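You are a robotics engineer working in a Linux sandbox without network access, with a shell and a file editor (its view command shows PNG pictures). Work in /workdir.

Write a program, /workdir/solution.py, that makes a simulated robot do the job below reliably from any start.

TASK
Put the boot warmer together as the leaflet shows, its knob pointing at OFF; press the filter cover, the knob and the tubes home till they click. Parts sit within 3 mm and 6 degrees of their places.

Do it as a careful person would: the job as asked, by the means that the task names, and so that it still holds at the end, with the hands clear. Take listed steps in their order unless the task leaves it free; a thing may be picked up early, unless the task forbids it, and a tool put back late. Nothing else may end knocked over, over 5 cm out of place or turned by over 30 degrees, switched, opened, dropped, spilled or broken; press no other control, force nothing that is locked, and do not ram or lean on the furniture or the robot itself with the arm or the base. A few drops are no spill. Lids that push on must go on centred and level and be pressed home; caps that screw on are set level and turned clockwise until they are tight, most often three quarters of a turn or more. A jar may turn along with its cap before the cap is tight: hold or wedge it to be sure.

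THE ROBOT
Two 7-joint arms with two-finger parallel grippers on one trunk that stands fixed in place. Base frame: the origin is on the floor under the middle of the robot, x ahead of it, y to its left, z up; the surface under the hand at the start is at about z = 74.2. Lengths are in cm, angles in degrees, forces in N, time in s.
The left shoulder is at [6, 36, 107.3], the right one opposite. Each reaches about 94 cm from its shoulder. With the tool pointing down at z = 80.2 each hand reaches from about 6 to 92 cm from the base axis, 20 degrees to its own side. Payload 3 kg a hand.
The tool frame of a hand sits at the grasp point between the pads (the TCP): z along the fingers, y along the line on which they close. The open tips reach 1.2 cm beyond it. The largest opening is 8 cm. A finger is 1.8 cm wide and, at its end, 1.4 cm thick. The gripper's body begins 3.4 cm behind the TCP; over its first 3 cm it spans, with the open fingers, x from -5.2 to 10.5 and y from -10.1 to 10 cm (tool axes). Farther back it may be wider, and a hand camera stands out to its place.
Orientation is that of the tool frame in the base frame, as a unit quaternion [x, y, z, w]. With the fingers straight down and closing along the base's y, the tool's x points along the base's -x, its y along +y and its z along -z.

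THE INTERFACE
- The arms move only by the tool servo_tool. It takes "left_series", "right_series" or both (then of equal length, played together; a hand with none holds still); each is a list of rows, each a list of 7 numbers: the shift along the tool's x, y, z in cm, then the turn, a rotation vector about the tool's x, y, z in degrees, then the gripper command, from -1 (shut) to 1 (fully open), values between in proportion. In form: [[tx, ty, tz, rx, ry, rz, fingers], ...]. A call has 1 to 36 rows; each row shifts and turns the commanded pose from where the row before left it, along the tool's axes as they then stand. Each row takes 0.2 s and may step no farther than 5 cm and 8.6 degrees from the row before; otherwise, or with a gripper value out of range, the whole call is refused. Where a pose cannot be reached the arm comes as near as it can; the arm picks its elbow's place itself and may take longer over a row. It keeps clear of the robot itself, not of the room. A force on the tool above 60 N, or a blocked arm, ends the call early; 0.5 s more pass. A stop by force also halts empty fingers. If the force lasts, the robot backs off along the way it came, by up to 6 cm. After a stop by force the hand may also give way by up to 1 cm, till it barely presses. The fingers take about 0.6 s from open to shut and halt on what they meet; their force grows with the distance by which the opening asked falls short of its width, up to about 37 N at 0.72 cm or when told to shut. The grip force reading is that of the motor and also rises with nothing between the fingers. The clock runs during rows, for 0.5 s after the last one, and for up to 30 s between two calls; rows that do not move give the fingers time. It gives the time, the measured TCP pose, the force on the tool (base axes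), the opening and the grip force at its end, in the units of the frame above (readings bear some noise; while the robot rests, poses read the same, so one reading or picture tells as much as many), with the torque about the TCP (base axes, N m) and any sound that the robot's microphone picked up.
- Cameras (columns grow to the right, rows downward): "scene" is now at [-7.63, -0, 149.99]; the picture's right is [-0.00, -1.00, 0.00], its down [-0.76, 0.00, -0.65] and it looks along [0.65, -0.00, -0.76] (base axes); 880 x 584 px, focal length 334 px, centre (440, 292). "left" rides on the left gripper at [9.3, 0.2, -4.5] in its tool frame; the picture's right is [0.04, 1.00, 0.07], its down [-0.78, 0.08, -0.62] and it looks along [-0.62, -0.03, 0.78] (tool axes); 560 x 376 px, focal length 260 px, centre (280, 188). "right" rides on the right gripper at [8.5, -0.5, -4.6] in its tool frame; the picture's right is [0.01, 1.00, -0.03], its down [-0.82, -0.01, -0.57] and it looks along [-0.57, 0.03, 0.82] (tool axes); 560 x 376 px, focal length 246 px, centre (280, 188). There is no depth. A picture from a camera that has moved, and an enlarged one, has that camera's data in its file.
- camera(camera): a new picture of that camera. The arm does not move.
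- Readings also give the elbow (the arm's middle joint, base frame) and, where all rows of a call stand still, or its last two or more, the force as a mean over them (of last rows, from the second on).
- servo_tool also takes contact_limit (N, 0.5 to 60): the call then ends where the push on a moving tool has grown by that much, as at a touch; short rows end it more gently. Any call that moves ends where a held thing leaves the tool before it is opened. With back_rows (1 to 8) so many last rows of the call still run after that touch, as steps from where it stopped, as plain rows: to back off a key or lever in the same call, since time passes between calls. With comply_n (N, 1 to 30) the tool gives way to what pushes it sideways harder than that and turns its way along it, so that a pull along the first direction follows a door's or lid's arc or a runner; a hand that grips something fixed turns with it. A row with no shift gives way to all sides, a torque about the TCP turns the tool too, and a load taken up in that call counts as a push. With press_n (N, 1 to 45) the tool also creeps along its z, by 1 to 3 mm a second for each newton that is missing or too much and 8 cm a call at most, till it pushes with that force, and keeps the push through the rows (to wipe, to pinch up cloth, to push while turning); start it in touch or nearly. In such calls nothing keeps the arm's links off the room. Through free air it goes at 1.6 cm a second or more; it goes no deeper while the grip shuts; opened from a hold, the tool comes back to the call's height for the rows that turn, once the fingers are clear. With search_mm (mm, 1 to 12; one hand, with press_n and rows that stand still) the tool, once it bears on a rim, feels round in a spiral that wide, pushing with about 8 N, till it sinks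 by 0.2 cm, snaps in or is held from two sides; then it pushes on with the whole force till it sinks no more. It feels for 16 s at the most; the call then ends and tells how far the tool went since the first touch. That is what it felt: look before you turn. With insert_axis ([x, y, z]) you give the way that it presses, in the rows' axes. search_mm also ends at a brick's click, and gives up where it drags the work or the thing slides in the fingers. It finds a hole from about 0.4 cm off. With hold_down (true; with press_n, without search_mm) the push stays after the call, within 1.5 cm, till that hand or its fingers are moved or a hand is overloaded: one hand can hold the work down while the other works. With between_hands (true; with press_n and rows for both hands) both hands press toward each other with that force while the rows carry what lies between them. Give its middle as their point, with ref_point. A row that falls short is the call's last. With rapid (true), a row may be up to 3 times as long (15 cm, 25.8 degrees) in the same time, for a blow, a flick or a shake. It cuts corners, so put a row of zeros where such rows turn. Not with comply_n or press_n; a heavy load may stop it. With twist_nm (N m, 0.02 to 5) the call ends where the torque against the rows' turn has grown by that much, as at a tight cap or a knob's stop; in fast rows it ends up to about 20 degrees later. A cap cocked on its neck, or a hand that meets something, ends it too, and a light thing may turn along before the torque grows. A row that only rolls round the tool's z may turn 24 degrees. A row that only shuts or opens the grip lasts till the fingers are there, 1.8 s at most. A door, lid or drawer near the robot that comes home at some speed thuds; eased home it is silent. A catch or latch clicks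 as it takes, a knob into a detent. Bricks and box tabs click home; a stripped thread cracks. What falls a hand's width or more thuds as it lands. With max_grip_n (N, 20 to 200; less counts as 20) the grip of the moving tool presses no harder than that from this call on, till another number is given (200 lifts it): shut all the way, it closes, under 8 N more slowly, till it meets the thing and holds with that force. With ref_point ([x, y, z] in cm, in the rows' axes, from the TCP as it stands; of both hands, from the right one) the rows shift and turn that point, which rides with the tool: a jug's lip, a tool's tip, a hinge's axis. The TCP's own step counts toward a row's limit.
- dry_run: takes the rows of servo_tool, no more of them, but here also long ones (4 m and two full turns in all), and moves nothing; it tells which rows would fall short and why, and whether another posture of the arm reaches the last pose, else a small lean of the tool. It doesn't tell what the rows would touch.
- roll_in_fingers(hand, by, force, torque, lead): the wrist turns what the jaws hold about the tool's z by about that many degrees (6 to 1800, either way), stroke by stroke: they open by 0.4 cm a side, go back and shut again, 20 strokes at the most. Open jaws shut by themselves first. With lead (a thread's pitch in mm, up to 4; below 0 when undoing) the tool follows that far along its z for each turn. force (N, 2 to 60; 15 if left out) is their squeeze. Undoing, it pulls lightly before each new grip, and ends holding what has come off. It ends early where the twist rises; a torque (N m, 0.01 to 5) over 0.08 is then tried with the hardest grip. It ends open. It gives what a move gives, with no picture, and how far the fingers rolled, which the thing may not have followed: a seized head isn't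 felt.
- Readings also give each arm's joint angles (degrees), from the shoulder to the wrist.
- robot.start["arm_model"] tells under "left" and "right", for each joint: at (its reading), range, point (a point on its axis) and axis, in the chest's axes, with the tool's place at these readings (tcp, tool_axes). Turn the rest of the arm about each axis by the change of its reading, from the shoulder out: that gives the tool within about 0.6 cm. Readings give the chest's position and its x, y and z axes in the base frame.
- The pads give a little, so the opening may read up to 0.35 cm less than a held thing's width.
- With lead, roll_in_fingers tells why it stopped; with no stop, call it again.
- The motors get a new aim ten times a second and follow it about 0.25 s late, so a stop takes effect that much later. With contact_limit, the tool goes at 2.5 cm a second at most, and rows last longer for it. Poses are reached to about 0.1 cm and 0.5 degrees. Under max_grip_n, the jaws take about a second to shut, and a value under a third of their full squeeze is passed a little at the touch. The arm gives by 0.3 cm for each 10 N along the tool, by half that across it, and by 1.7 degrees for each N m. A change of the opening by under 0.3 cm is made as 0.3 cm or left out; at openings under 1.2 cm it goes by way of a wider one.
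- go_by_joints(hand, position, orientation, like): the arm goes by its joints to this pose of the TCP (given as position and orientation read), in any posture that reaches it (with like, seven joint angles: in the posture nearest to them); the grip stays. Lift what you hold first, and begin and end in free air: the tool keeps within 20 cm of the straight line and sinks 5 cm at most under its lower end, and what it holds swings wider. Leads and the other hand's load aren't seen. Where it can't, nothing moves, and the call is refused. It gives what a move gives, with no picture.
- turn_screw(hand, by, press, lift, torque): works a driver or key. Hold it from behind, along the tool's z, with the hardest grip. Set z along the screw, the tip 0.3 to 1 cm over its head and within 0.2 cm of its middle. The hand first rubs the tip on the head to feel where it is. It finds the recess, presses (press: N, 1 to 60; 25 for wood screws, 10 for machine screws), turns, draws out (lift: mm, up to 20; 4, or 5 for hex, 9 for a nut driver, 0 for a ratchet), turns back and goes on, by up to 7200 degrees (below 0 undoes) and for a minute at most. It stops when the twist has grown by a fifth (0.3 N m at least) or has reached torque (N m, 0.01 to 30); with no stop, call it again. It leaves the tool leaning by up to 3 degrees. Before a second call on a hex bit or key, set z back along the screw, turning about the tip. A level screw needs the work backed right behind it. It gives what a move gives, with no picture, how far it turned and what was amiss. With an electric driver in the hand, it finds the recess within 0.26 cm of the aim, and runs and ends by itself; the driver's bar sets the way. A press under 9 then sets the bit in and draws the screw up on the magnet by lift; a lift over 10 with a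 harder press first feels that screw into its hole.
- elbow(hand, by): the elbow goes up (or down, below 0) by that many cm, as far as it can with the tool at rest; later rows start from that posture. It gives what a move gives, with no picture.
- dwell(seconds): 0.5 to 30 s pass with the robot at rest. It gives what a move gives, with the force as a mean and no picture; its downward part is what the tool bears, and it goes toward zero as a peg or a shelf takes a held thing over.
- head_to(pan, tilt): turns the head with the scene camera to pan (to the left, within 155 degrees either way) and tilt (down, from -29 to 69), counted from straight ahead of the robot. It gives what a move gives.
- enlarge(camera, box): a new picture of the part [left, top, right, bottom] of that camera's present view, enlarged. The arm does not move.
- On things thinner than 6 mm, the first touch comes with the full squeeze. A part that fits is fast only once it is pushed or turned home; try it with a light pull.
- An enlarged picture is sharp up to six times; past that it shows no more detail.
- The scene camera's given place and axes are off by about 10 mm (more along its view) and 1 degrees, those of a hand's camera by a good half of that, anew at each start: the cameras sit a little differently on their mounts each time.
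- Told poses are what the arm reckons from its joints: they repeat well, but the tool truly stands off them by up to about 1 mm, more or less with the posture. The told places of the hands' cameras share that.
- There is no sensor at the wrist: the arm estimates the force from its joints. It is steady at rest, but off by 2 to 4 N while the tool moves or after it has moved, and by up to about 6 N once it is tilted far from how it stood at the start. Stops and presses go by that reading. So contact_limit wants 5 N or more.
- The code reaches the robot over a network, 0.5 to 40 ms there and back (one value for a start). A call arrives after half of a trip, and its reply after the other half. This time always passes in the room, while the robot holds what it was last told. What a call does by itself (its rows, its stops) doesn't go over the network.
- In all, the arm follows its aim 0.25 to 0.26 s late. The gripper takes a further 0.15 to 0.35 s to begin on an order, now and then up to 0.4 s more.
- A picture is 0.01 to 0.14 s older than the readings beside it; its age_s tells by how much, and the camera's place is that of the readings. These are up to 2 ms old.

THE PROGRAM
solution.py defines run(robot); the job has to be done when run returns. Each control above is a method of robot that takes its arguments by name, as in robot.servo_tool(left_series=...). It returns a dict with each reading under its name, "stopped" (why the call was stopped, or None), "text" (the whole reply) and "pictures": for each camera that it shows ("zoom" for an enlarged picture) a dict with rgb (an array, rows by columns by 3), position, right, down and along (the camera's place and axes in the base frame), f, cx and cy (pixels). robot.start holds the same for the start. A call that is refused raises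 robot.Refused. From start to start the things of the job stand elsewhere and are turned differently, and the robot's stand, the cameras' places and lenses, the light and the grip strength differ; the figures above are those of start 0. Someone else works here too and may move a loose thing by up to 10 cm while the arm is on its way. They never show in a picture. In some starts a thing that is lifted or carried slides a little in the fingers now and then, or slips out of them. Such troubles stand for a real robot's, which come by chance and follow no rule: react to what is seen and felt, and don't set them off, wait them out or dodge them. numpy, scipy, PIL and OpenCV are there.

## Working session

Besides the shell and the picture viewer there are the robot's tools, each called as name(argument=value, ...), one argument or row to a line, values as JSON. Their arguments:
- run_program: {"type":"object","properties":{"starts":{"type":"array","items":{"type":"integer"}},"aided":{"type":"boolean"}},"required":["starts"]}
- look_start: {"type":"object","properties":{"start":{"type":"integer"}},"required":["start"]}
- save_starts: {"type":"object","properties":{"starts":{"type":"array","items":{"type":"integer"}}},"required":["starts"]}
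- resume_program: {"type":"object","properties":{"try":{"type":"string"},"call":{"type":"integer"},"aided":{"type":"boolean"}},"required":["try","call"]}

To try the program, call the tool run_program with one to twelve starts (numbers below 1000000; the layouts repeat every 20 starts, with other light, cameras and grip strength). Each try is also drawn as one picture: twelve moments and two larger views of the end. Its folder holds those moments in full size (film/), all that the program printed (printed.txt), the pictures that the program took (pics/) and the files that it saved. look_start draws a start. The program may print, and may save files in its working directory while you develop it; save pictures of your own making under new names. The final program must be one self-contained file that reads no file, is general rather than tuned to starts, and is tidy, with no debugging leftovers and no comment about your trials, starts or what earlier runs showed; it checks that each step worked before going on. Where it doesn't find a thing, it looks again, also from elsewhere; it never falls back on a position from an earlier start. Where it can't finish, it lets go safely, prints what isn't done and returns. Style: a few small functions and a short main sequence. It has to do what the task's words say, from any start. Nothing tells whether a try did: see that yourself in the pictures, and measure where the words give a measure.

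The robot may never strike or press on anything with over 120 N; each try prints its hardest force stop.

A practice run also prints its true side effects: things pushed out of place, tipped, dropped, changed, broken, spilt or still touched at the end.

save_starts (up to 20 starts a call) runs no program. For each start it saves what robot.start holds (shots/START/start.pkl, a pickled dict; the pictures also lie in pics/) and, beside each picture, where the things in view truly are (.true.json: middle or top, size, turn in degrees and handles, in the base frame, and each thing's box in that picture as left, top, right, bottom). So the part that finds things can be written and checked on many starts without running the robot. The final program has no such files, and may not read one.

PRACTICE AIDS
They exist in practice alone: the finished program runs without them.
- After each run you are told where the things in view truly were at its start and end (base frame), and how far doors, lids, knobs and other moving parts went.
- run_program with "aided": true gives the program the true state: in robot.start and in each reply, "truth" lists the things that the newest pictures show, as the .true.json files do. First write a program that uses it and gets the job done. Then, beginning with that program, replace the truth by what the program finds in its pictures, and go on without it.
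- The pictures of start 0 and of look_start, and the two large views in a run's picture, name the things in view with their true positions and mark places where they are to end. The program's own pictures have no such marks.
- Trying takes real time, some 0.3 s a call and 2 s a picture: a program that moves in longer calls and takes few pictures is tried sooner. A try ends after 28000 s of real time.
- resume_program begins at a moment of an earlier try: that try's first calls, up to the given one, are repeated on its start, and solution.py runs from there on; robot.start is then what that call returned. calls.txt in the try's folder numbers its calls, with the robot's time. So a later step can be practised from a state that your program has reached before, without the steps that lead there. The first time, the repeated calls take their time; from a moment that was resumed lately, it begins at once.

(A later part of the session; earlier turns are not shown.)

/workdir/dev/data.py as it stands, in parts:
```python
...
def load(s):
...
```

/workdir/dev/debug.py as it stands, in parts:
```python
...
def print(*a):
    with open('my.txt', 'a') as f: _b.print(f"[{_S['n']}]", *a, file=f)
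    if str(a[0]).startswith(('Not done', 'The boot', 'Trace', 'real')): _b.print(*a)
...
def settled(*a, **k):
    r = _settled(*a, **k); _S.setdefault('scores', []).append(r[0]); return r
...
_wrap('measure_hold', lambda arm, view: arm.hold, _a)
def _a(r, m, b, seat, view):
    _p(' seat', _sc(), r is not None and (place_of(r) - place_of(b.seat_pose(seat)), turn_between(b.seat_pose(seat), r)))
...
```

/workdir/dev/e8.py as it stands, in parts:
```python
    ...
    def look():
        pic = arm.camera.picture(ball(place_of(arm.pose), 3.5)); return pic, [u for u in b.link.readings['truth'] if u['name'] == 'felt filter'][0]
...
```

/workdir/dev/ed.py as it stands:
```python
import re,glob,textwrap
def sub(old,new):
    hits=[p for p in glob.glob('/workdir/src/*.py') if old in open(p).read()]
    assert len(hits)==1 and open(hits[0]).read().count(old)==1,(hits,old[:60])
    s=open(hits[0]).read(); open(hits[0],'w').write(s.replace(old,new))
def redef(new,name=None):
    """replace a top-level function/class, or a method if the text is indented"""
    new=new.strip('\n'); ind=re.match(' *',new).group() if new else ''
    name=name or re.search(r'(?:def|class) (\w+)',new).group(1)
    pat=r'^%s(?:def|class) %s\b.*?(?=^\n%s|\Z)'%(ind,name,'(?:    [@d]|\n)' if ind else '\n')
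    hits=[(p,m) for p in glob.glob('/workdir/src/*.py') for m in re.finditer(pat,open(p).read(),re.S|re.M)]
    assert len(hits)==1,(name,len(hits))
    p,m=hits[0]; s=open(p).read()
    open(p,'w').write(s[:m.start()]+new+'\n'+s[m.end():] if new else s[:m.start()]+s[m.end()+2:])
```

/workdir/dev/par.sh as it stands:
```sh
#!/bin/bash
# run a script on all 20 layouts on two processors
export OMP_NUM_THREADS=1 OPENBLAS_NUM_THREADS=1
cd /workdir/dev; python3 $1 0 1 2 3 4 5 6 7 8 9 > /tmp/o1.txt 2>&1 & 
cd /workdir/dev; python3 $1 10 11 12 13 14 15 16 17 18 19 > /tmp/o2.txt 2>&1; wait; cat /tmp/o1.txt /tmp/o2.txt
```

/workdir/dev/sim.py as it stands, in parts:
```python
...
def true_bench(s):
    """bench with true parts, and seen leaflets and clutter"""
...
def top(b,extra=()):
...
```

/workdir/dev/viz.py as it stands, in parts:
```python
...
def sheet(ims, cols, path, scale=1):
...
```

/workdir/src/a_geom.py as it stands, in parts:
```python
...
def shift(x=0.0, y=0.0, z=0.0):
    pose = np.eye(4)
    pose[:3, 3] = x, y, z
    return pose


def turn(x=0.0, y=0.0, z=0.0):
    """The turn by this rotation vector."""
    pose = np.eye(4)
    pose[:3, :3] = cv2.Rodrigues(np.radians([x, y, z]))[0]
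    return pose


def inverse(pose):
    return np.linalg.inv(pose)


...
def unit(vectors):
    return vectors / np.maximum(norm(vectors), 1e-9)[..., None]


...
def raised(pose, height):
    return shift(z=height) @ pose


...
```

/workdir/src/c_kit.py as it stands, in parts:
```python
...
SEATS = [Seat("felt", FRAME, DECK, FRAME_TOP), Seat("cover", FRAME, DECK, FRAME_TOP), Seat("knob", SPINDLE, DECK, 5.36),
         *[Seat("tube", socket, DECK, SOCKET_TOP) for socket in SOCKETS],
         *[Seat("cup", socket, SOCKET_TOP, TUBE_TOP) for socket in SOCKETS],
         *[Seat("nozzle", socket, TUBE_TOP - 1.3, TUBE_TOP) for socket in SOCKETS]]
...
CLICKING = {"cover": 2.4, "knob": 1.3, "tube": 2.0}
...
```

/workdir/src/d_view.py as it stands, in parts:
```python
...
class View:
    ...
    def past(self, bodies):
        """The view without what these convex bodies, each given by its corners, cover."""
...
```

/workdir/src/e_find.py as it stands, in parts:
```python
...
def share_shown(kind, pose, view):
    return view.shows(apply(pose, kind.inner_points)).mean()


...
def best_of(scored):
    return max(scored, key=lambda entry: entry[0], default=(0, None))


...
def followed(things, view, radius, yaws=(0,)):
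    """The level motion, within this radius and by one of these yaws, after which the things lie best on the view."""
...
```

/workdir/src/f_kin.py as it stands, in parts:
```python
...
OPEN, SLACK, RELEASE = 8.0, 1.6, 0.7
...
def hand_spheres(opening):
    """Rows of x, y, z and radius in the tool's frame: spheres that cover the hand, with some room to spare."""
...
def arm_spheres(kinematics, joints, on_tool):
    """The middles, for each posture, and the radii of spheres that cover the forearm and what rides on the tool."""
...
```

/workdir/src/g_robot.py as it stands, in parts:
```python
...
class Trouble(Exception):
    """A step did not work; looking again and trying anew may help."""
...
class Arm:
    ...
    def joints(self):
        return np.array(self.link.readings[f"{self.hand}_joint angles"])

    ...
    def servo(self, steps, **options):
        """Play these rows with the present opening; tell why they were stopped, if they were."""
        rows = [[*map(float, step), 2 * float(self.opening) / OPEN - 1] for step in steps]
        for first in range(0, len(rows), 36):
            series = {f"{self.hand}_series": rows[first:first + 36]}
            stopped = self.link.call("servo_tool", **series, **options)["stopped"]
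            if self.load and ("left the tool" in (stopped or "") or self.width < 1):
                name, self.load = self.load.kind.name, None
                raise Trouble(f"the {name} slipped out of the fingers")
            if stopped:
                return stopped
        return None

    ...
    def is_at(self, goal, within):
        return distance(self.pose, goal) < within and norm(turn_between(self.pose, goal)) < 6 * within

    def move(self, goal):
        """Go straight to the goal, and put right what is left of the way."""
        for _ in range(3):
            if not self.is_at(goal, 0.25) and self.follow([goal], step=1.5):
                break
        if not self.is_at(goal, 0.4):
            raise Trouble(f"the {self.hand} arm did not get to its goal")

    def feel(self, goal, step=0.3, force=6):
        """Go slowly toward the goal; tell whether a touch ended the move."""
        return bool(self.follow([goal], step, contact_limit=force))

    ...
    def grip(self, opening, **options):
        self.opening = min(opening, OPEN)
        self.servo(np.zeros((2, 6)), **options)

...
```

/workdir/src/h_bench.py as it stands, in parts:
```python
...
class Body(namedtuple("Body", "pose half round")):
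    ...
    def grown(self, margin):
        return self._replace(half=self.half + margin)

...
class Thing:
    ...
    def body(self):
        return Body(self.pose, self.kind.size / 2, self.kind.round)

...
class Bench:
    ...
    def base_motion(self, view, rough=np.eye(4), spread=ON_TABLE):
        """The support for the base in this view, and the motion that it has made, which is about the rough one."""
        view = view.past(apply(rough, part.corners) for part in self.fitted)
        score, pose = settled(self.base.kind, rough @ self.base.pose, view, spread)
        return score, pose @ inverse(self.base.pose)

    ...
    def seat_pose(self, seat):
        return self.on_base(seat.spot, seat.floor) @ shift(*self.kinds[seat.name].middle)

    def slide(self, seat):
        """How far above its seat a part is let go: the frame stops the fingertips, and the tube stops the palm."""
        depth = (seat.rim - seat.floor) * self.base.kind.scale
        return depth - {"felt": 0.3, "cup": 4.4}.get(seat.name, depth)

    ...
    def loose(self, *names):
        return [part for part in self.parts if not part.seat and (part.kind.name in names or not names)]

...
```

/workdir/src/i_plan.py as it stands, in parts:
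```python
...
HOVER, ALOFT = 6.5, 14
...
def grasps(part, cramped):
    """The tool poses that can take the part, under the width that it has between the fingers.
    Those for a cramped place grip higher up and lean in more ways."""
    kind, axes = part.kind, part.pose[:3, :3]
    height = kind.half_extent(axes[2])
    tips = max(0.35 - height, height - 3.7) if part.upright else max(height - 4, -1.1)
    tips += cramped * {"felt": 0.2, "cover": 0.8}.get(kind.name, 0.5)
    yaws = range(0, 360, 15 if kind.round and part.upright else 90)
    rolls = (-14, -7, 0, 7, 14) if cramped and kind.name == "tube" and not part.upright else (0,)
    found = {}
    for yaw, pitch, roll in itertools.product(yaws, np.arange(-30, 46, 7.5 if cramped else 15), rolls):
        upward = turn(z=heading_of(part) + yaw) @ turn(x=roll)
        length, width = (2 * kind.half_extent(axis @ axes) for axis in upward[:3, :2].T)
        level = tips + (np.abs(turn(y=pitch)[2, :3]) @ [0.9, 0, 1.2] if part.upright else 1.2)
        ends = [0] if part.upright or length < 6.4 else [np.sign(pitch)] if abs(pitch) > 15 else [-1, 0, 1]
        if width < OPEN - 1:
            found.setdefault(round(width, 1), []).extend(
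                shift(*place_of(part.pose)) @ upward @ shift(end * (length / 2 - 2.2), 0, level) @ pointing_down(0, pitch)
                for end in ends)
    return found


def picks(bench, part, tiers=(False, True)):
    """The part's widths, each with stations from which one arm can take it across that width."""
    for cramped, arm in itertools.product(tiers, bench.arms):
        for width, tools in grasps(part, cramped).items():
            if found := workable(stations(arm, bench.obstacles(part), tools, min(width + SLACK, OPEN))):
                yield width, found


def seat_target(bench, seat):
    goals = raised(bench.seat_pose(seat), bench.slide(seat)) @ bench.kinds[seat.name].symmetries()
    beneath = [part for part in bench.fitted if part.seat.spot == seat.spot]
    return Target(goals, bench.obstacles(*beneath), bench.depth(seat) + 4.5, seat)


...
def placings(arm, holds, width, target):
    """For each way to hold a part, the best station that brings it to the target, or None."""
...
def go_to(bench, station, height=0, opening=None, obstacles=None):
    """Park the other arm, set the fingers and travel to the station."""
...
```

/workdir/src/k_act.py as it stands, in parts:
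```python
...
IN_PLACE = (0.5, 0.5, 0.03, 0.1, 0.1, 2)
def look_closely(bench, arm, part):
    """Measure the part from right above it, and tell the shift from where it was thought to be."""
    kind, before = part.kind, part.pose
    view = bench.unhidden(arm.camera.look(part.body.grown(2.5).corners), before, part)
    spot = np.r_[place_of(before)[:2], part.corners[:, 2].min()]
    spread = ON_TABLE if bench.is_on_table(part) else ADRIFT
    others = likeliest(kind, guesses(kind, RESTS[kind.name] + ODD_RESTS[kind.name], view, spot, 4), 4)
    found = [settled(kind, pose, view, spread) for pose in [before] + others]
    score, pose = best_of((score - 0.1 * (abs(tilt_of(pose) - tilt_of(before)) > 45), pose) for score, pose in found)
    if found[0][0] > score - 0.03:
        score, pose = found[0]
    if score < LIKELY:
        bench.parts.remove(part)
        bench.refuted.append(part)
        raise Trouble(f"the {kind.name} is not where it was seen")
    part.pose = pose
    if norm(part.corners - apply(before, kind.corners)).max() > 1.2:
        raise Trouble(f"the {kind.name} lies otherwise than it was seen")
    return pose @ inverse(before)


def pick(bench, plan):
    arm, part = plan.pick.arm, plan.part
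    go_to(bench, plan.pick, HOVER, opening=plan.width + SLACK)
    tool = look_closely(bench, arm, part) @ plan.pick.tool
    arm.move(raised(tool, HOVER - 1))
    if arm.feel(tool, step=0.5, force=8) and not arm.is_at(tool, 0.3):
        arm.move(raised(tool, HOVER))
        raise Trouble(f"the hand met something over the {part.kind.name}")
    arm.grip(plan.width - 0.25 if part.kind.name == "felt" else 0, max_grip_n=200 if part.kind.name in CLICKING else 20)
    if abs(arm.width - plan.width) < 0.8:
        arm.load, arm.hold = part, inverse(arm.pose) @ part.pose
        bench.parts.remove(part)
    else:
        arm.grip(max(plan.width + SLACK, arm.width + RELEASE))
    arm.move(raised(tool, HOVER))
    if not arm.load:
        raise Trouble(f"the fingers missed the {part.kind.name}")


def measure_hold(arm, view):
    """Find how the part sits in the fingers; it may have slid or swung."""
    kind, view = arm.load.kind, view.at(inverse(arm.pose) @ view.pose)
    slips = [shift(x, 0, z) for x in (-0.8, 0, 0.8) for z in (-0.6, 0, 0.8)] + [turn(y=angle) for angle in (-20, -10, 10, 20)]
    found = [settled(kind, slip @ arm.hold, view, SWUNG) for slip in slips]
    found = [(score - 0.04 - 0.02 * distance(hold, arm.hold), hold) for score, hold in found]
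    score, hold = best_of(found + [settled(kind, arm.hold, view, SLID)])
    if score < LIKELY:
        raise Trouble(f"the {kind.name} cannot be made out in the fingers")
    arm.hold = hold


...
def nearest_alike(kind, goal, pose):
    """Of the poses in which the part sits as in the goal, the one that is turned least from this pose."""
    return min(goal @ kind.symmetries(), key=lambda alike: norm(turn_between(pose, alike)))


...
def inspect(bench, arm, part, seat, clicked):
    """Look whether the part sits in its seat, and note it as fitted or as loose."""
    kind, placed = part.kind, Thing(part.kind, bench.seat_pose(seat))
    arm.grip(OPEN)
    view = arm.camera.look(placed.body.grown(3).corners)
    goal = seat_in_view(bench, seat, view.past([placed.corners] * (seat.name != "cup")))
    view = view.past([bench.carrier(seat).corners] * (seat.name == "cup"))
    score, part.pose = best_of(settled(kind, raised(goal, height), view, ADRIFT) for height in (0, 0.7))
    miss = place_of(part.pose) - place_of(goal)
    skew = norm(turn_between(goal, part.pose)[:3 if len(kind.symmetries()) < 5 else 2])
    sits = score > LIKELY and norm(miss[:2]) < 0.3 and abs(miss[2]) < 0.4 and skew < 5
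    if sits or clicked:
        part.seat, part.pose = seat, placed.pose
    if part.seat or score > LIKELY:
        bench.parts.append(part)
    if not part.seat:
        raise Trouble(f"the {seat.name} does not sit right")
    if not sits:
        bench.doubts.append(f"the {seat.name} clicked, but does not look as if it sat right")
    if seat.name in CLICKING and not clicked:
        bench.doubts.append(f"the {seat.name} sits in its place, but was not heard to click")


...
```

View /tmp/v.png

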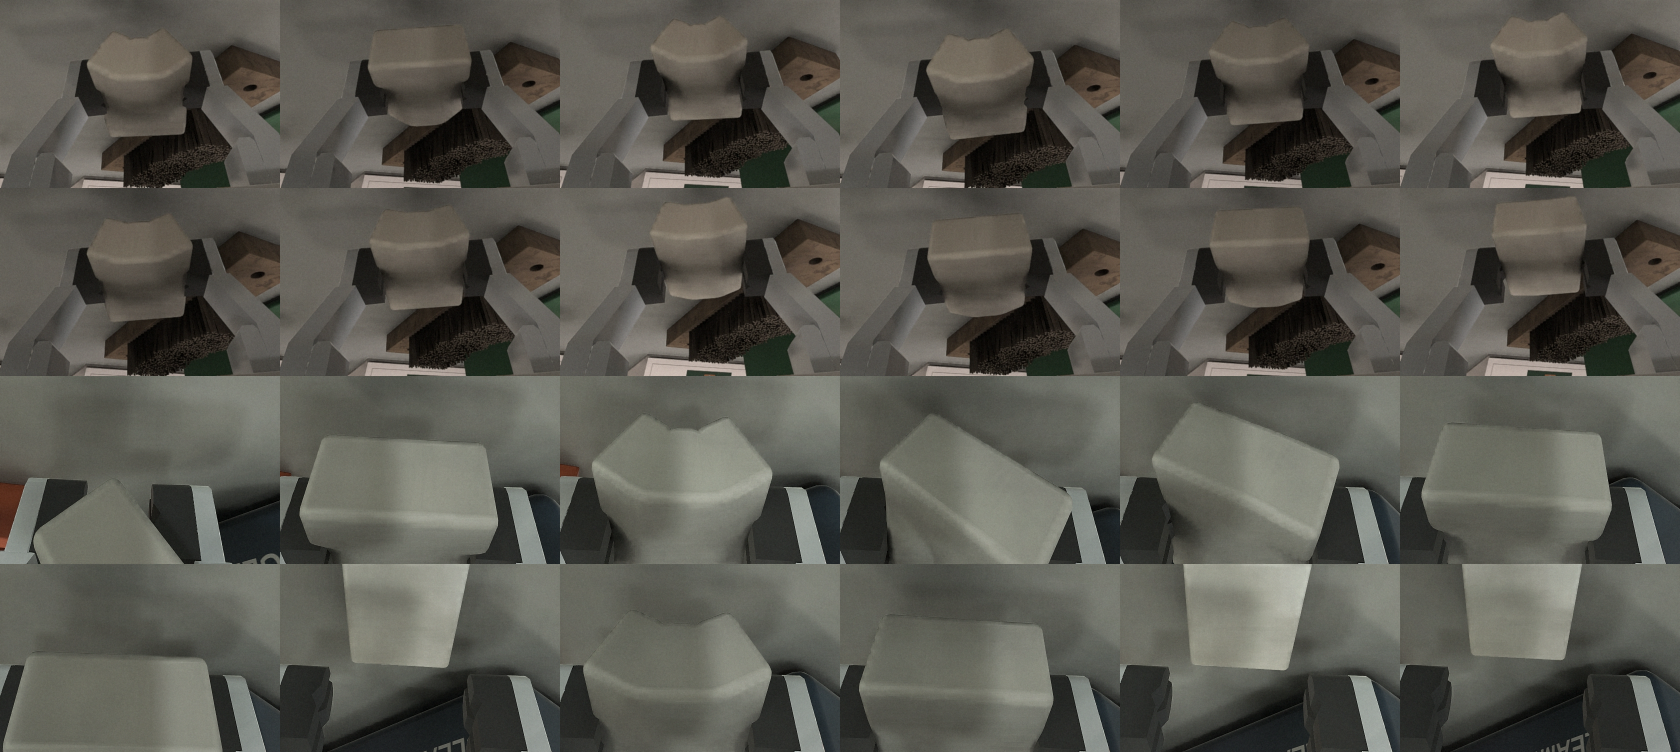

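View /workdir/start0/pics/000_scene.png

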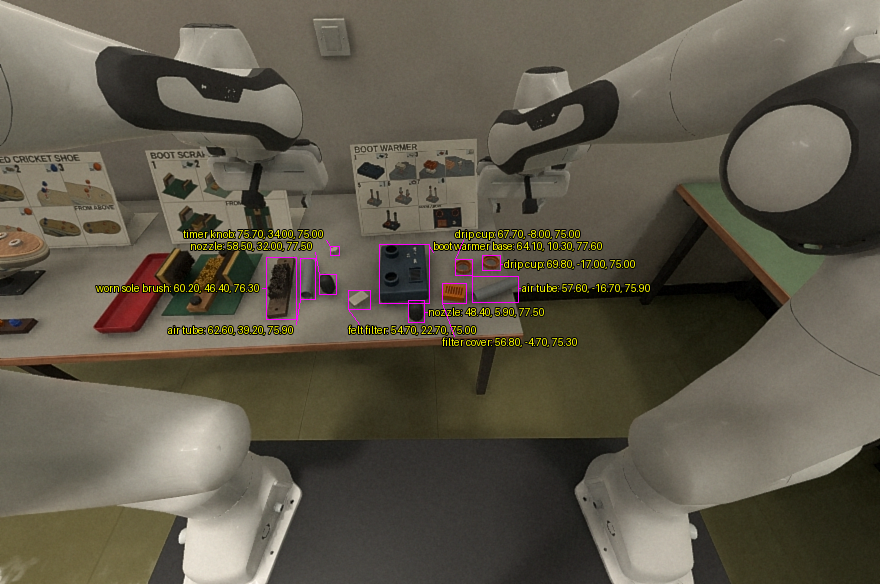

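```bash
cd /workdir && ls runs | tail -12; for d in runs/017*; do echo $d; cut -c1-200 $d/my.txt; done; ls /tmp/cal*.pkl | wc -l
```

```text
013_start1
013_start16
013_start9
014_start9
015_start10
015_start11
015_start16
015_start9
016_start12
016_start16
017_start16
017_start21
runs/017_start16
{'name': 'felt filter', 'centre': [43.3, 21.7, 74.4], 'size': [5.1, 3.4, 1.7], 'yaw': -154.0, 'tilt': 0, 'foot_top_z': [73.5, 75.2]} 1.0875 3.4147499999999997
9 1.4 w 3.12 3.12 17.3 rel [-0.1  0.   0.4] 2  after [-0.1  0.   0. ] 0.0 0
9 1.8 w 3.14 3.14 17.0 rel [0.  0.  0.4] 1  after [0.  0.1 0. ] 0.0 0
9 2.2 w 3.12 3.12 17.4 rel [-0.1  0.   0.6] 2  after [-0.1 -0.   0. ] 0.0 0
0.2 1.4 w 3.23 3.23 0.1 rel [ 0.  -0.   0.5] 2  after [-0.   0.1  0. ] 0.0 0
0.2 1.8 w 3.19 3.19 0.4 rel [0.  0.  0.3] 0  after [-0.1  0.   0. ] 0.0 0
0.2 2.2 w 3.19 3.19 0.2 rel [0.  0.1 0.4] 0  after [-0.   0.1  0. ] 0.0 0
0.1 1.4 w 3.3 3.3 0.4 rel [-0.   0.1  0.3] 0  after [-0.   0.1  0. ] 0.0 0
0.1 1.8 w 3.35 3.35 0.4 rel [-0.   0.1  0.2] 1  after [-0.1  0.   0. ] 0.0 0
0.1 2.2 w 3.35 3.35 0.6 rel [ 0.  -0.   0.3] 0  after [0. 0. 0.] 0.0 0
0.0 1.4 w 3.36 3.36 0.2 rel [ 0.  -0.   0.2] 1  after [0. 0. 0.] 0.0 0
0.0 1.8 w 3.36 3.36 0.1 rel [0.  0.  0.2] 2  after [0.1 0.  0. ] 0.0 0
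0.0 2.2 w 3.44 3.43 0.6 rel [ 0.1 -0.   0.2] 0  after [0.  0.1 0. ] 0.0 0
runs/017_start21
{'name': 'felt filter', 'centre': [46.9, -28.8, 74.5], 'size': [5.3, 3.5, 1.7], 'yaw': 38.0, 'tilt': 0, 'foot_top_z': [73.6, 75.4]} 1.121875 3.5226875
9 1.4 w 2.46 1.63 13.1 rel [-0.2  0.5  2.2] 51 ng left the tool; the commanded pose is now the measured one after [0. 1. 0.] 6.0 0
9 1.8 w 3.23 3.23 18.8 rel [-0.  -0.   0.5] 2  after [-0.1 -0.1  0. ] -1.0 0
9 2.2 w 3.2 3.2 16.8 rel [-0.1  0.   0.6] 1  after [ 0.1 -0.1  0. ] 0.0 0
0.2 1.4 w 3.49 3.2 0.6 rel [-0.1  0.2  0.5] 33 ng left the tool; the commanded pose is now the measured one after [0.  0.9 0. ] 0.0 0
0.2 1.8 w 3.52 3.3 0.2 rel [-0.   0.2  0.3] 21 ng left the tool; the commanded pose is now the measured one after [-0.4  1.2  0. ] -7.0 0
0.2 2.2 w 3.36 3.36 0.4 rel [ 0.  -0.1  0.7] 1  after [-0.1 -0.1  0. ] 0.0 0
0.1 1.4 w 3.39 3.39 0.5 rel [-0.  -0.   0.7] 4  after [-0.1 -0.   0. ] 1.0 0
0.1 1.8 w 3.58 3.58 0.0 rel [-0.1  0.1 -3. ] 0  after [-0.1 -0.5  0. ] 0.0 0
0.1 2.2 w 3.3 3.3 0.5 rel [-0.  -0.   0.8] 4  after [ 0.2 -0.   0. ] 0.0 0
0.0 1.4 w 3.52 3.52 0.2 rel [-0.1  0.   0.1] 1  after [0. 0. 0.] 0.0 0
0.0 1.8 w 3.62 3.62 0.0 rel [-0.1  0.  -3. ] 0  after [-0.1  0.1  0. ] -1.0 0
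0.0 2.2 w 3.62 3.62 0.1 rel [ 0.1 -0.  -3. ] 0  after [0. 0. 0.] 0.0 0
20
```

```bash
cd /workdir && cut -c1-180 runs/015_start16/my.txt | head -120
```

```text
[32] calibrate None scale 1.088 [ 60.62 -19.88  76.99] err [ 0.02 -0.08 -0.01] tilt 0.0/0 yaw 0.2 [(1.087, [73.5, 80.5])] table 73.51
[33] look_round missing [] bad [] clutter 5
[40] calibrate 78.46 scale 1.087 [ 60.61 -19.87  77.05] err [ 0.01 -0.07  0.05] tilt 0.0/0 yaw 0.2 [(1.087, [73.5, 80.5])] table 73.57
[41] look_round missing [] bad [] clutter 5
[42] look_round missing [] bad [] clutter 5
[42] PICK felt right cost 2.5 lean 0 [43.35 21.76 74.41] to seat
[46]  close s0.80 moved [ 0.08 -0.17  0.  ] err [ 0.13 -0.12  0.01] tilt 0.0/0 yaw 0.6
[53]  hold s0.36 w 4.89 slid [0. 0. 0.] [0. 0. 0.] err [-0.17 -0.05 -0.62] tilt 0.3/1 yaw -0.0
[53] Setback: the felt cannot be made out in the fingers.
[61] look_round missing [] bad [] clutter 5
[61] PICK felt right cost 2.5 lean 0 [43.42 21.57 74.41] to seat
[64]  close s0.82 moved [-0.12 -0.05  0.  ] err [ 0.1  -0.18  0.01] tilt 0.0/0 yaw -0.5
[70]  hold s0.35 w 4.89 slid [0. 0. 0.] [0. 0. 0.] err [-0.11 -0.03 -0.73] tilt 0.3/1 yaw -0.8
[70] Setback: the felt cannot be made out in the fingers.
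[77] look_round missing [] bad [] clutter 4
[77] PICK felt right cost 2.5 lean 0 [43.3  21.57 74.42] to seat
[81]  close s0.83 moved [-0.07 -0.05  0.  ] err [ 0.13 -0.18  0.02] tilt 0.3/0 yaw -0.0
[87]  hold s0.36 w 4.89 slid [0. 0. 0.] [0. 0. 0.] err [-0.12  0.09 -0.74] tilt 0.4/1 yaw -0.0
[87] Setback: the felt cannot be made out in the fingers.
[95] look_round missing [] bad [] clutter 5
[95] PICK felt right cost 2.5 lean 0 [43.28 21.51 74.42] to seat
[98]  close s0.83 moved [-0.03 -0.08  0.  ] err [ 0.05 -0.17  0.02] tilt 0.4/0 yaw -0.0
[104]  hold s0.42 w 4.89 slid [-0.53 -0.   -0.98] [ 0.02  1.66 -0.01] err [ 0.32 -0.03  0.16] tilt 1.5/1 yaw 0.2
[104]  seat s0.84 (array([-0.12,  0.02,  0.01]), array([ 0.12, -0.1 ,  0.12]))
[106]  hold s0.41 w 4.89 slid [ 0.01 -0.   -0.01] [ 0.  0. -0.] err [ 0.23 -0.07  0.14] tilt 0.2/2 yaw 0.3
[106]  seat s0.79 (array([-0.16,  0.03, -0.  ]), array([ 0.09, -0.07,  0.18]))
[108]  lowered [0.03 0.08 1.08]
[112]  seat s0.75 (array([-0.06,  0.01, -0.  ]), array([0.1 , 0.03, 0.12]))
[112]  inspect s0.76  True err [ 0.   -0.03  0.  ] tilt 0.0/0 yaw -0.8
[114] PICK cover right cost 4.3 lean 0 [ 47.28 -31.23  74.64] to seat
[116]  close s0.96 moved [-0.07  0.02  0.  ] err [-0.09 -0.01  0.04] tilt 0.0/0 yaw -0.4
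[122]  hold s0.92 w 6.52 slid [0.03 0.02 0.03] [-0.   -0.01  0.  ] err [-0.06 -0.    0.03] tilt 0.4/0 yaw 0.6
[122]  seat s0.70 (array([-0.22,  0.  , -0.  ]), array([ 0.04, -0.05,  0.34]))
[125]  lowered [0.09 0.01 0.1 ]
[132] ! servo_tool r {'press_n': 45}  ['heard: snap'] pos [57.42, -15.37, 81.82] F [-5.1, -3.8, 44.8] w 2.44
[136]  seat s0.85 (array([-0.26, -0.18, -0.04]), array([0.09, 0.02, 0.88]))
[136]  inspect s0.97 clicked True err [0.3  0.07 0.03] tilt 0.0/0 yaw -0.8
[139] PICK knob right cost 3.5 lean 0 [43.64  8.97 74.4 ] to seat
[141]  close s0.75 moved [-0.07 -0.05  0.  ] err [-0.03 -0.08 -0.  ] tilt 0.0/0 yaw -0.7
[147]  hold s0.38 w 2.58 slid [ 0.02 -0.05 -0.06] [ 0.   -0.03 -1.12] err [-0.   -0.07  0.05] tilt 0.1/0 yaw 0.6
[147]  seat s0.82 (array([-0.02, -0.08, -0.01]), array([0.07, 0.09, 0.08]))
[150]  lowered [0.01 0.01 0.19]
[157] ! servo_tool r {'press_n': 45}  ['heard: snap'] pos [56.41, -24.33, 81.36] F [-1.1, -0.5, 44.2] w 1.27
[161]  seat s0.80 (array([-0.3 , -0.12, -0.04]), array([ 0.08,  0.04, -0.7 ]))
[161]  inspect s0.84 clicked True err [ 0.36  0.07 -0.01] tilt 0.0/0 yaw 1.9
[164] PICK tube right cost 7.8 lean 45 [53.43 -1.78 75.26] to seat
[168]  close s0.85 moved [-0.06 -0.    0.  ] err [ 0.07 -0.08  0.06] tilt 90.0/90
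[174]  hold s0.91 w 3.37 slid [-0.05 -0.03  0.01] [-0.01 -0.01  0.02] err [-0.02 -0.05 -0.01] tilt 179.4/1
[174]  seat s0.00 (array([0., 0., 0.]), array([0., 0., 0.]))
[177] ! servo_tool r {'press_n': 20}  ['heard: snap'] pos [64.07, -14.59, 90.35] F [-1.0, -1.2, 18.7] w 3.36
[177]  lowered [ 0.   -0.01 -0.05]
[182]  seat s0.00 (array([0., 0., 0.]), array([0., 0., 0.]))
[182]  inspect s0.90 clicked True err [-0.01  0.01  0.03] tilt 0.0/0
[184] PICK tube right cost 8.5 lean 45 [ 65.4  -40.    75.26] to seat
[187]  close s0.78 moved [-0.01 -0.07  0.  ] err [-0.02 -0.07  0.06] tilt 90.0/90
[193]  hold s0.87 w 3.36 slid [ 0.02 -0.02  0.01] [-0.01  0.04  0.04] err [-0.07 -0.07 -0.03] tilt 179.7/0
[193]  seat s0.00 False
[193] Setback: the base is not where it was seen.
[199] PICK tube right cost 8.5 lean 45 [ 65.34 -40.02  75.26] to seat
[201]  close s0.73 moved [ 0.2  -0.43  0.  ] err [ 0.04 -0.05  0.06] tilt 90.0/90
[207]  hold s0.89 w 3.28 slid [-0.02  0.04  0.02] [-0.01  0.03  0.04] err [-0.04 -0.02 -0.06] tilt 179.8/0
[207]  seat s0.00 False
[207] Setback: the base is not where it was seen.
[213] PICK tube right cost 8.4 lean 45 [ 65.49 -40.37  75.33] to seat
[215]  close s0.72 moved [ 0.06 -0.01  0.  ] err [0.05 0.02 0.13] tilt 89.4/90
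[221]  hold s0.86 w 3.28 slid [-0.14 -0.05  0.06] [ 0.05 -0.01 -0.22] err [ 0.04 -0.06  0.04] tilt 179.8/1
[221]  seat s0.00 False
[221] Setback: the base is not where it was seen.
[227] PICK tube right cost 8.4 lean 45 [ 65.49 -40.35  75.35] to seat
[229]  close s0.77 moved [ 0.09 -0.01 -0.08] err [-0.02  0.04  0.06] tilt 90.0/90
[235]  hold s0.89 w 3.28 slid [-0.03  0.07  0.04] [-0.02  0.03  0.08] err [ 0.03 -0.07  0.01] tilt 179.7/0
[235]  seat s0.00 (array([0., 0., 0.]), array([0., 0., 0.]))
[238] ! servo_tool r {'press_n': 20}  ['heard: snap'] pos [63.2, -26.4, 90.37] F [0.9, -2.0, 18.3] w 3.28
[238]  lowered [ 0.09 -0.04 -0.01]
[243]  seat s0.00 (array([0., 0., 0.]), array([0., 0., 0.]))
[243]  inspect s0.90 clicked True err [-0.08  0.06  0.03] tilt 0.0/0
[246] PICK cup left cost 2.8 lean 0 [ 38.98 -14.88  74.36] to seat
[249]  close s0.88 moved [-0.02  0.03  0.  ] err [ 0.06 -0.05  0.06] tilt 0.0/0
[255]  hold s0.84 w 5.31 slid [-0.08  0.01 -0.08] [ 0.   -0.07 -0.  ] err [0.18 0.07 0.15] tilt 0.1/0
[255]  seat s0.79 (array([-0.03,  0.14,  0.  ]), array([-0.03,  0.  ,  0.49]))
[257]  lowered [ 0.01  0.05 -0.28]
[261]  seat s0.79 (array([-0.05,  0.14,  0.01]), array([-0.03,  0.  ,  0.43]))
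[261]  inspect s0.91  True err [ 0.12 -0.14  0.02] tilt 0.0/0
[264] PICK cup right cost 4.2 lean 0 [ 45.27 -20.73  74.36] to seat
[266]  close s0.90 moved [-0.13  0.08  0.  ] err [-0.05  0.04  0.06] tilt 0.0/0
[273]  hold s0.76 w 5.38 slid [-0.08 -0.01  0.03] [-0.   -0.08  0.  ] err [-0.06  0.01 -0.03] tilt 0.4/0
[273]  seat s0.78 (array([-0.14, -0.  ,  0.  ]), array([ 0.03, -0.  , -0.03]))
[275]  lowered [-0.01 -0.   -0.07]
[279]  seat s0.83 (array([-0.11,  0.04,  0.  ]), array([ 0.05,  0.01, -0.01]))
[279]  inspect s0.93  True err [ 0.1  -0.1   0.02] tilt 0.0/0
[281] PICK nozzle left cost 0.2 lean 0 [64.13 12.12 76.97] to seat
[284]  close s0.96 moved [ 0.01 -0.02  0.  ] err [0.04 0.01 0.07] tilt 0.0/0
[290]  hold s0.89 w 4.05 slid [ 0.14  0.03 -0.1 ] [0.   0.03 0.  ] err [0.09 0.12 0.09] tilt 0.3/0
[290]  seat s0.75 (array([-0.08,  0.17, -0.  ]), array([-0.02,  0.02,  0.44]))
[292]  lowered [ 0.   -0.03  0.02]
[296]  seat s0.75 (array([-0.08,  0.18,  0.  ]), array([ 0.01, -0.02,  0.36]))
[296]  inspect s0.95  True err [ 0.12 -0.04  0.09] tilt 0.0/0
[299] PICK nozzle right cost 0.4 lean 0 [ 45.42 -13.32  76.97] to seat
[302]  close s0.86 moved [-0.01 -0.06  0.  ] err [ 0.   -0.07  0.07] tilt 0.0/0
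[308]  hold s0.77 w 3.96 slid [ 0.02  0.01 -0.05] [0.   0.02 0.  ] err [-0.06 -0.1   0.04] tilt 0.5/1
[308]  seat s0.85 (array([-0.18, -0.02, -0.01]), array([ 0.03, -0.03, -0.28]))
[310]  lowered [ 0.07 -0.04  0.01]
[314]  seat s0.74 (array([0.03, 0.15, 0.  ]), array([ 0.03, -0.  , -0.07]))
[314]  inspect s0.90  True err [-0.   -0.1   0.09] tilt 0.0/0
[317] The boot warmer is put together.
[317] real 601 s, cpu 54
```

```bash
cd /workdir/dev && cat > /tmp/p.py <<'EOF'
from ed import *
sub('''    tips += cramped * {"felt": 0.2, "cover": 0.8}.get(kind.name, 0.5)
    yaws = range(0, 360, 15 if kind.round and part.upright else 90)
''','''    tips += 0.4 if kind.name == "felt" else cramped * (0.8 if kind.name == "cover" else 0.5)
    yaws = range(0, 360, 15 if kind.round and part.upright else 90)
    pitches = np.arange(-30, 46, 7.5 if cramped else 15)
    if kind.name == "felt" and not cramped:
        yaws, pitches = (0, 180), (0,)
''')
sub("itertools.product(yaws, np.arange(-30, 46, 7.5 if cramped else 15), rolls)","itertools.product(yaws, pitches, rolls)")
sub('{"felt": 0.3, "cup": 4.4}','{"felt": 0.55, "cup": 4.4}')
sub('''                name, self.load = self.load.kind.name, None
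                raise Trouble(f"the {name} slipped out of the fingers")
''','''                part, self.load = self.load, None
                self.grip(0)
                self.load = part if self.width > 1 else None
                raise Trouble(f"the {part.kind.name} slipped")
''')
redef('''
def pick(bench, plan):
    arm, part = plan.pick.arm, plan.part
    go_to(bench, plan.pick, HOVER, opening=plan.width + SLACK)
    tool = look_closely(bench, arm, part) @ plan.pick.tool
    arm.move(raised(tool, HOVER - 1))
    if arm.feel(tool, step=0.5, force=8) and not arm.is_at(tool, 0.3):
        arm.move(raised(tool, HOVER))
        raise Trouble(f"the hand met something over the {part.kind.name}")
    arm.grip(0, max_grip_n=200 if part.kind.name in CLICKING else 20)
    if abs(arm.width - plan.width) < 0.8:
        arm.load, arm.hold = part, squared(part.kind, inverse(arm.pose) @ part.pose)
        bench.parts.remove(part)
    else:
        arm.grip(max(plan.width + SLACK, arm.width + RELEASE))
    arm.move(raised(tool, HOVER))
    if not arm.load:
        raise Trouble(f"the fingers missed the {part.kind.name}")
''')
sub('''def pick(bench, plan):''','''def squared(kind, hold):
    """The hold once the shutting fingers have centred the part and squared it to their pads."""
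    across = hold[1, :3]
    face = unit(across * [1, 1, 0]) if kind.round and abs(across[2]) < 0.7 else across.round()
    return shift(y=-hold[1, 3]) @ hold @ turn(*np.degrees(np.cross(face, across)))


def pick(bench, plan):''')
redef('''
def seat_in_view(bench, arm, seat, view, hiding):
    """The seat's pose as the hand's view shows it past these bodies, or else as the scene camera does."""
    carrier = bench.carrier(seat)
    if share_shown(carrier.kind, carrier.pose, view) < 0.3:
        (middles,), radii = arm_spheres(arm.kinematics, arm.joints[None], hand_spheres(arm.width))
        view = bench.scene.look(carrier.body.grown(2).corners).past(map(ball, middles, radii))
    view, found = view.past(hiding), []
    if share_shown(carrier.kind, carrier.pose, view) < 0.2:
        return bench.seat_pose(seat)
    for rough in (np.eye(4), followed([carrier], view, 1.5)):
        if carrier is bench.base:
            found.append(bench.base_motion(view, rough, IN_PLACE))
        else:
            score, pose = settled(carrier.kind, rough @ carrier.pose, view, IN_PLACE)
            found.append((score, pose @ inverse(carrier.pose)))
    score, motion = best_of(found)
    if score < 0.45:
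        raise Trouble("the base is not where it was seen")
    return motion @ bench.seat_pose(seat)
''')
sub('''        measure_hold(arm, view)
        held.pose = arm.pose @ arm.hold
        goal = raised(seat_in_view(bench, seat, view.past([held.corners])), bench.slide(seat))''','''        if kind.name != "felt":
            measure_hold(arm, view)
        held.pose = arm.pose @ arm.hold
        goal = raised(seat_in_view(bench, arm, seat, view, [held.corners]), bench.slide(seat))''')
sub('seat_in_view(bench, seat, view.past([placed.corners] * (seat.name != "cup")))','seat_in_view(bench, arm, seat, view, [placed.corners] * (seat.name != "cup"))')
sub('''    if found[0][0] > score - 0.03:
        score, pose = found[0]
''','''    score, pose = found[0] if found[0][0] > score - 0.03 else (score, nearest_alike(kind, pose, before))
''')
EOF
PYTHONPATH=. python3 /tmp/p.py && sed -i 's/def _a(r, m, b, seat, view):/def _a(r, m, b, arm, seat, view, hiding):/' debug.py && cat data.py && time ./par.sh t6.py
```

```text
import pickle,glob,sys,time,os
sys.path.insert(0,'/workdir/dev')
from viz import sheet
exec(''.join(open(f).read() for f in sorted(glob.glob('/workdir/src/*.py'))))
NAMES={'boot warmer base':'base','felt filter':'felt','filter cover':'cover','timer knob':'knob','air tube':'tube','drip cup':'cup','nozzle':'nozzle'}
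def load(s):
    L=pickle.load(open(glob.glob(f'/workdir/runs/00[89]_start{s}/log.pkl')[0],'rb'))
    T={}
    for e in L:
        for t in e['truth']: T[(t['name'],tuple(t.get('centre',())))]=t
    T=list(T.values()); b=[t for t in T if t['name']=='boot warmer base'][0]
    scale=(b['size'][0]+b['size'][1])/32; z=b['foot_top_z'][0]; P=[]
    for t in T:
        if t['name'] in NAMES:
            Q=shift(*t['centre'][:2],z)@turn(z=t['yaw'])
            if t['tilt']==90: Q=shift(*t['centre'][:2],z+1.55*scale)@turn(z=t['yaw'])@turn(90)@shift(z=-6.5*scale)
            P.append((NAMES[t['name']],Q))
    return L,P,scale,z,T
def draw(pic,items,gain=1.3,r=10):
    im=np.clip(pic['rgb']*gain,0,255).astype(np.uint8)
    for shape,pose,view in items:
        p=visible_edges(shape,pose,view)[0]
        for u in view.project(apply(pose,p)): cv2.circle(im,tuple(int(round(a*16)) for a in u),r,(255,255,0),-1,cv2.LINE_AA,4)
    return im
0 feL8/7 coR4/0 knL4/0 noL2/15(moved [58.5 32. ]->[78.1 -3.7] t0) tuR8/45 tuL15/33 cuR2/0 cuL2/0 noR0/0 noR2/15 [14s max 5]
1 feL2/0 coR6/30 knL4/0 tuR8/45 tuL8/30 cuL2/0 cuR2/0 noL0/0 noL4/30 [7s max 3]
2 feR1/0 coR6/0 knR4/0 cuR4/0(moved [ 74.6 -24. ]->[52.   5.2] t0) tuR8/30 tuL11/15 cuR2/0 cuR2/0 noR0/0 noR0/0 [10s max 3]
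3 feR6/0 coR4/0 knR4/0 cuR5/15(moved [ 80.8 -25.4]->[ 46.4 -16.6] t0) noR1/0(moved [ 81.  -12.4]->[48.4 -0.6] t0) tuR8/45 tuL11/15 cuR2/0 cuR2/0 noR0/0 noR0/0 [14s max 4]
4 feL8/0(moved [79.  10.9]->[78.6 21.4] t0) feL9/22 coR4/0 knR6/30 tuL0/0 tuL8/45 cuR2/0 cuR2/0 noR0/0 noL0/0 [7s max 2]
5 feR1/0 coR3/0 knR4/0 tuR8/45 tuL13/0 cuR2/0 cuR2/0 noL0/0 noL2/15 [15s max 9]
6 feL1/0 coR3/0 knR7/0 tuR11/20(moved [81.6 -8.5]->[53.6  8.2] t90) tuR9/30 tuR10/15 cuR2/0 cuL3/15 noR0/0 noR1/0 [11s max 3]
7 feL7/0 coL4/0 knR4/0 tuL8/45 tuR8/45 cuL2/0 cuR3/15 noR0/0 noR1/0 [10s max 5]
8 feL2/0 coL4/0 knR4/0 PUSHl[-3.  -0.1]c5 PUSHl[ 0.1 -4.5]c2 tuL10/15 tuR15/33 cuL2/0 cuL3/15 noL0/0 noR0/0 [34s max 20]
9 feR1/0 coL4/0 knR3/0 tuR8/45 tuR8/45 cuL2/0 cuL2/0 noL0/0 noL0/0 [10s max 4]
10 feR2/0 coL6/30 knL4/0 tuR0/0 tuR8/45 cuR2/0 cuL2/0 noL0/0 noR0/0 [7s max 3]
11 feR2/0 coL4/15 knR4/0 tuR8/45 tuL11/15 cuR2/0 cuR3/15 noR0/0 noL0/0 [6s max 2]
12 feL7/7 coR5/15 knL3/0 tuL15/17 tuR15/47 cuL2/0 cuR2/0 noL0/0 noL0/0 [15s max 9]
13 feL8/7 coR4/0 knL3/0 noL0/0(moved [74.8  6.5]->[46.7 -0.7] t0) tuR9/30 tuL10/15 cuR2/0 cuL2/0 noL0/0 noL0/0 [15s max 5]
14 feL2/0 coR8/30 knL4/15 PUSHr[-2.9  0.6]c3 tuR9/16(moved [ 74.8 -15.5]->[58.3 26.4] t90) tuR1/0 tuL9/30 cuL2/0 cuL2/0 noR0/0 noR0/0 [15s max 4]
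15 feL2/0 PUSHl[ 2.5 -1.6]c1 PUSHl[-2.4 -3.8]c4 coL8/0 knR10/45(moved [ 25.4 -40. ]->[ 54.  -40.7] t0) knR4/15 tuL0/0 tuL8/30 cuR3/15 cuL3/0 noL0/0 noL0/0 [13s max 3]
16 feR1/0 coR4/0 knR3/0 tuR8/45 tuR9/45 cuL3/0 cuR3/15 noL0/0 noR0/0 [9s max 4]
17 feR3/0 coR6/0 knR12/30 PUSHl[ 0.1 -7. ]c3 tuL10/15 tuR13/38 cuR2/0 cuR2/0 noL0/0 noR0/0 [16s max 7]
18 noR0/0(moved [ 60.  -26.3]->[43.2 12.2] t0) feR1/0 noL1/0(moved [72.2 11.6]->[ 57.2 -21.8] t0) coL9/22 knL4/0 tuR8/45 tuR8/45 cuR2/0 cuL2/0 noR0/0 noR0/0 [11s max 4]
19 feL2/0 coL4/15 knL5/15 cuR8/7(moved [ 74.3 -16.8]->[42.1 -9. ] t0) tuR8/45 tuR9/30 cuL2/0 cuR2/0 noR0/0 noR0/0 [14s max 5]
real	2m16.662s
user	4m17.536s
sys	0m0.887s
```

```bash
cd /workdir/dev && cat > /tmp/q.py <<'EOF'
from sim import *
np.set_printoptions(precision=1,suppress=True,linewidth=200)
ims=[]
for s in (0,4,7,12,13,18):
    b=true_bench(s); part=b.loose('felt')[0]; tg=seat_target(b,SEATS[0]); ims.append(top(b))
    rows=[]
    for width,found in picks(b,part,[True]):
        ends=placings(found[0].arm,[inverse(p.tool)@part.pose for p in found],width,tg)
        rows+=[f"{p.arm.hand[0]}{width}/{np.degrees(np.arcsin(p.tool[2,0])):.0f}:{p.cost:.0f}+{e.cost if e else 99:.0f}" for p,e in zip(found,ends) if abs(p.tool[2,0])<.4]
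    print(s,' '.join(rows))
sheet(ims,3,'/tmp/v.png')
EOF
PYTHONPATH=. python3 /tmp/q.py
```

```text
Traceback (most recent call last):
  File "/tmp/q.py", line 1, in <module>
    from sim import *
  File "/workdir/dev/sim.py", line 1, in <module>
    from data import *
  File "/workdir/dev/data.py", line 3, in <module>
    from viz import sheet
  File "/workdir/dev/viz.py", line 1, in <module>
    import numpy as np, pickle, cv2
ModuleNotFoundError: No module named 'cv2'
```

View /tmp/v.png

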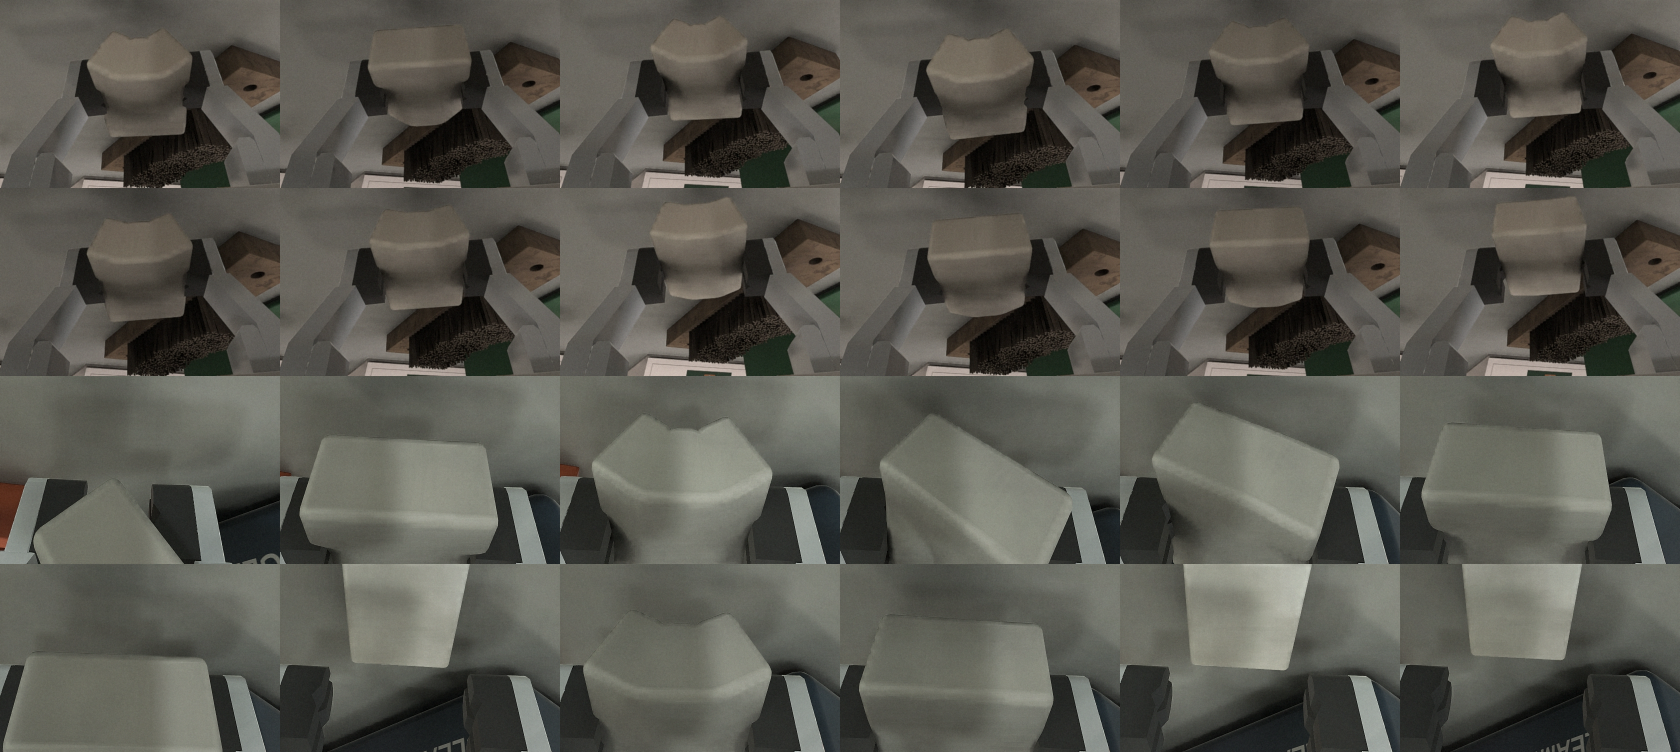

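```bash
cd /workdir/dev && python3 - < /tmp/q.py
```

```text
0 l3.4/7:2+1 r3.4/7:3+1
4 l5.6/-0:2+99 l5.6/-7:3+99
7 l5.2/-0:1+0 l5.2/-7:2+1 l5.2/-15:3+1 l5.2/-23:5+2 l5.2/22:5+2 r5.2/15:1+1 r5.2/22:2+1 r5.2/-0:2+1 r5.2/-7:3+1 r5.2/-15:4+1
12 l5.1/7:1+1 l5.1/15:2+1 l5.1/-0:2+0 l5.1/-7:3+1 l5.1/-15:5+1 l5.1/22:5+1
13 l3.5/7:2+1 l3.5/15:3+1 r3.5/7:3+1
18 
```

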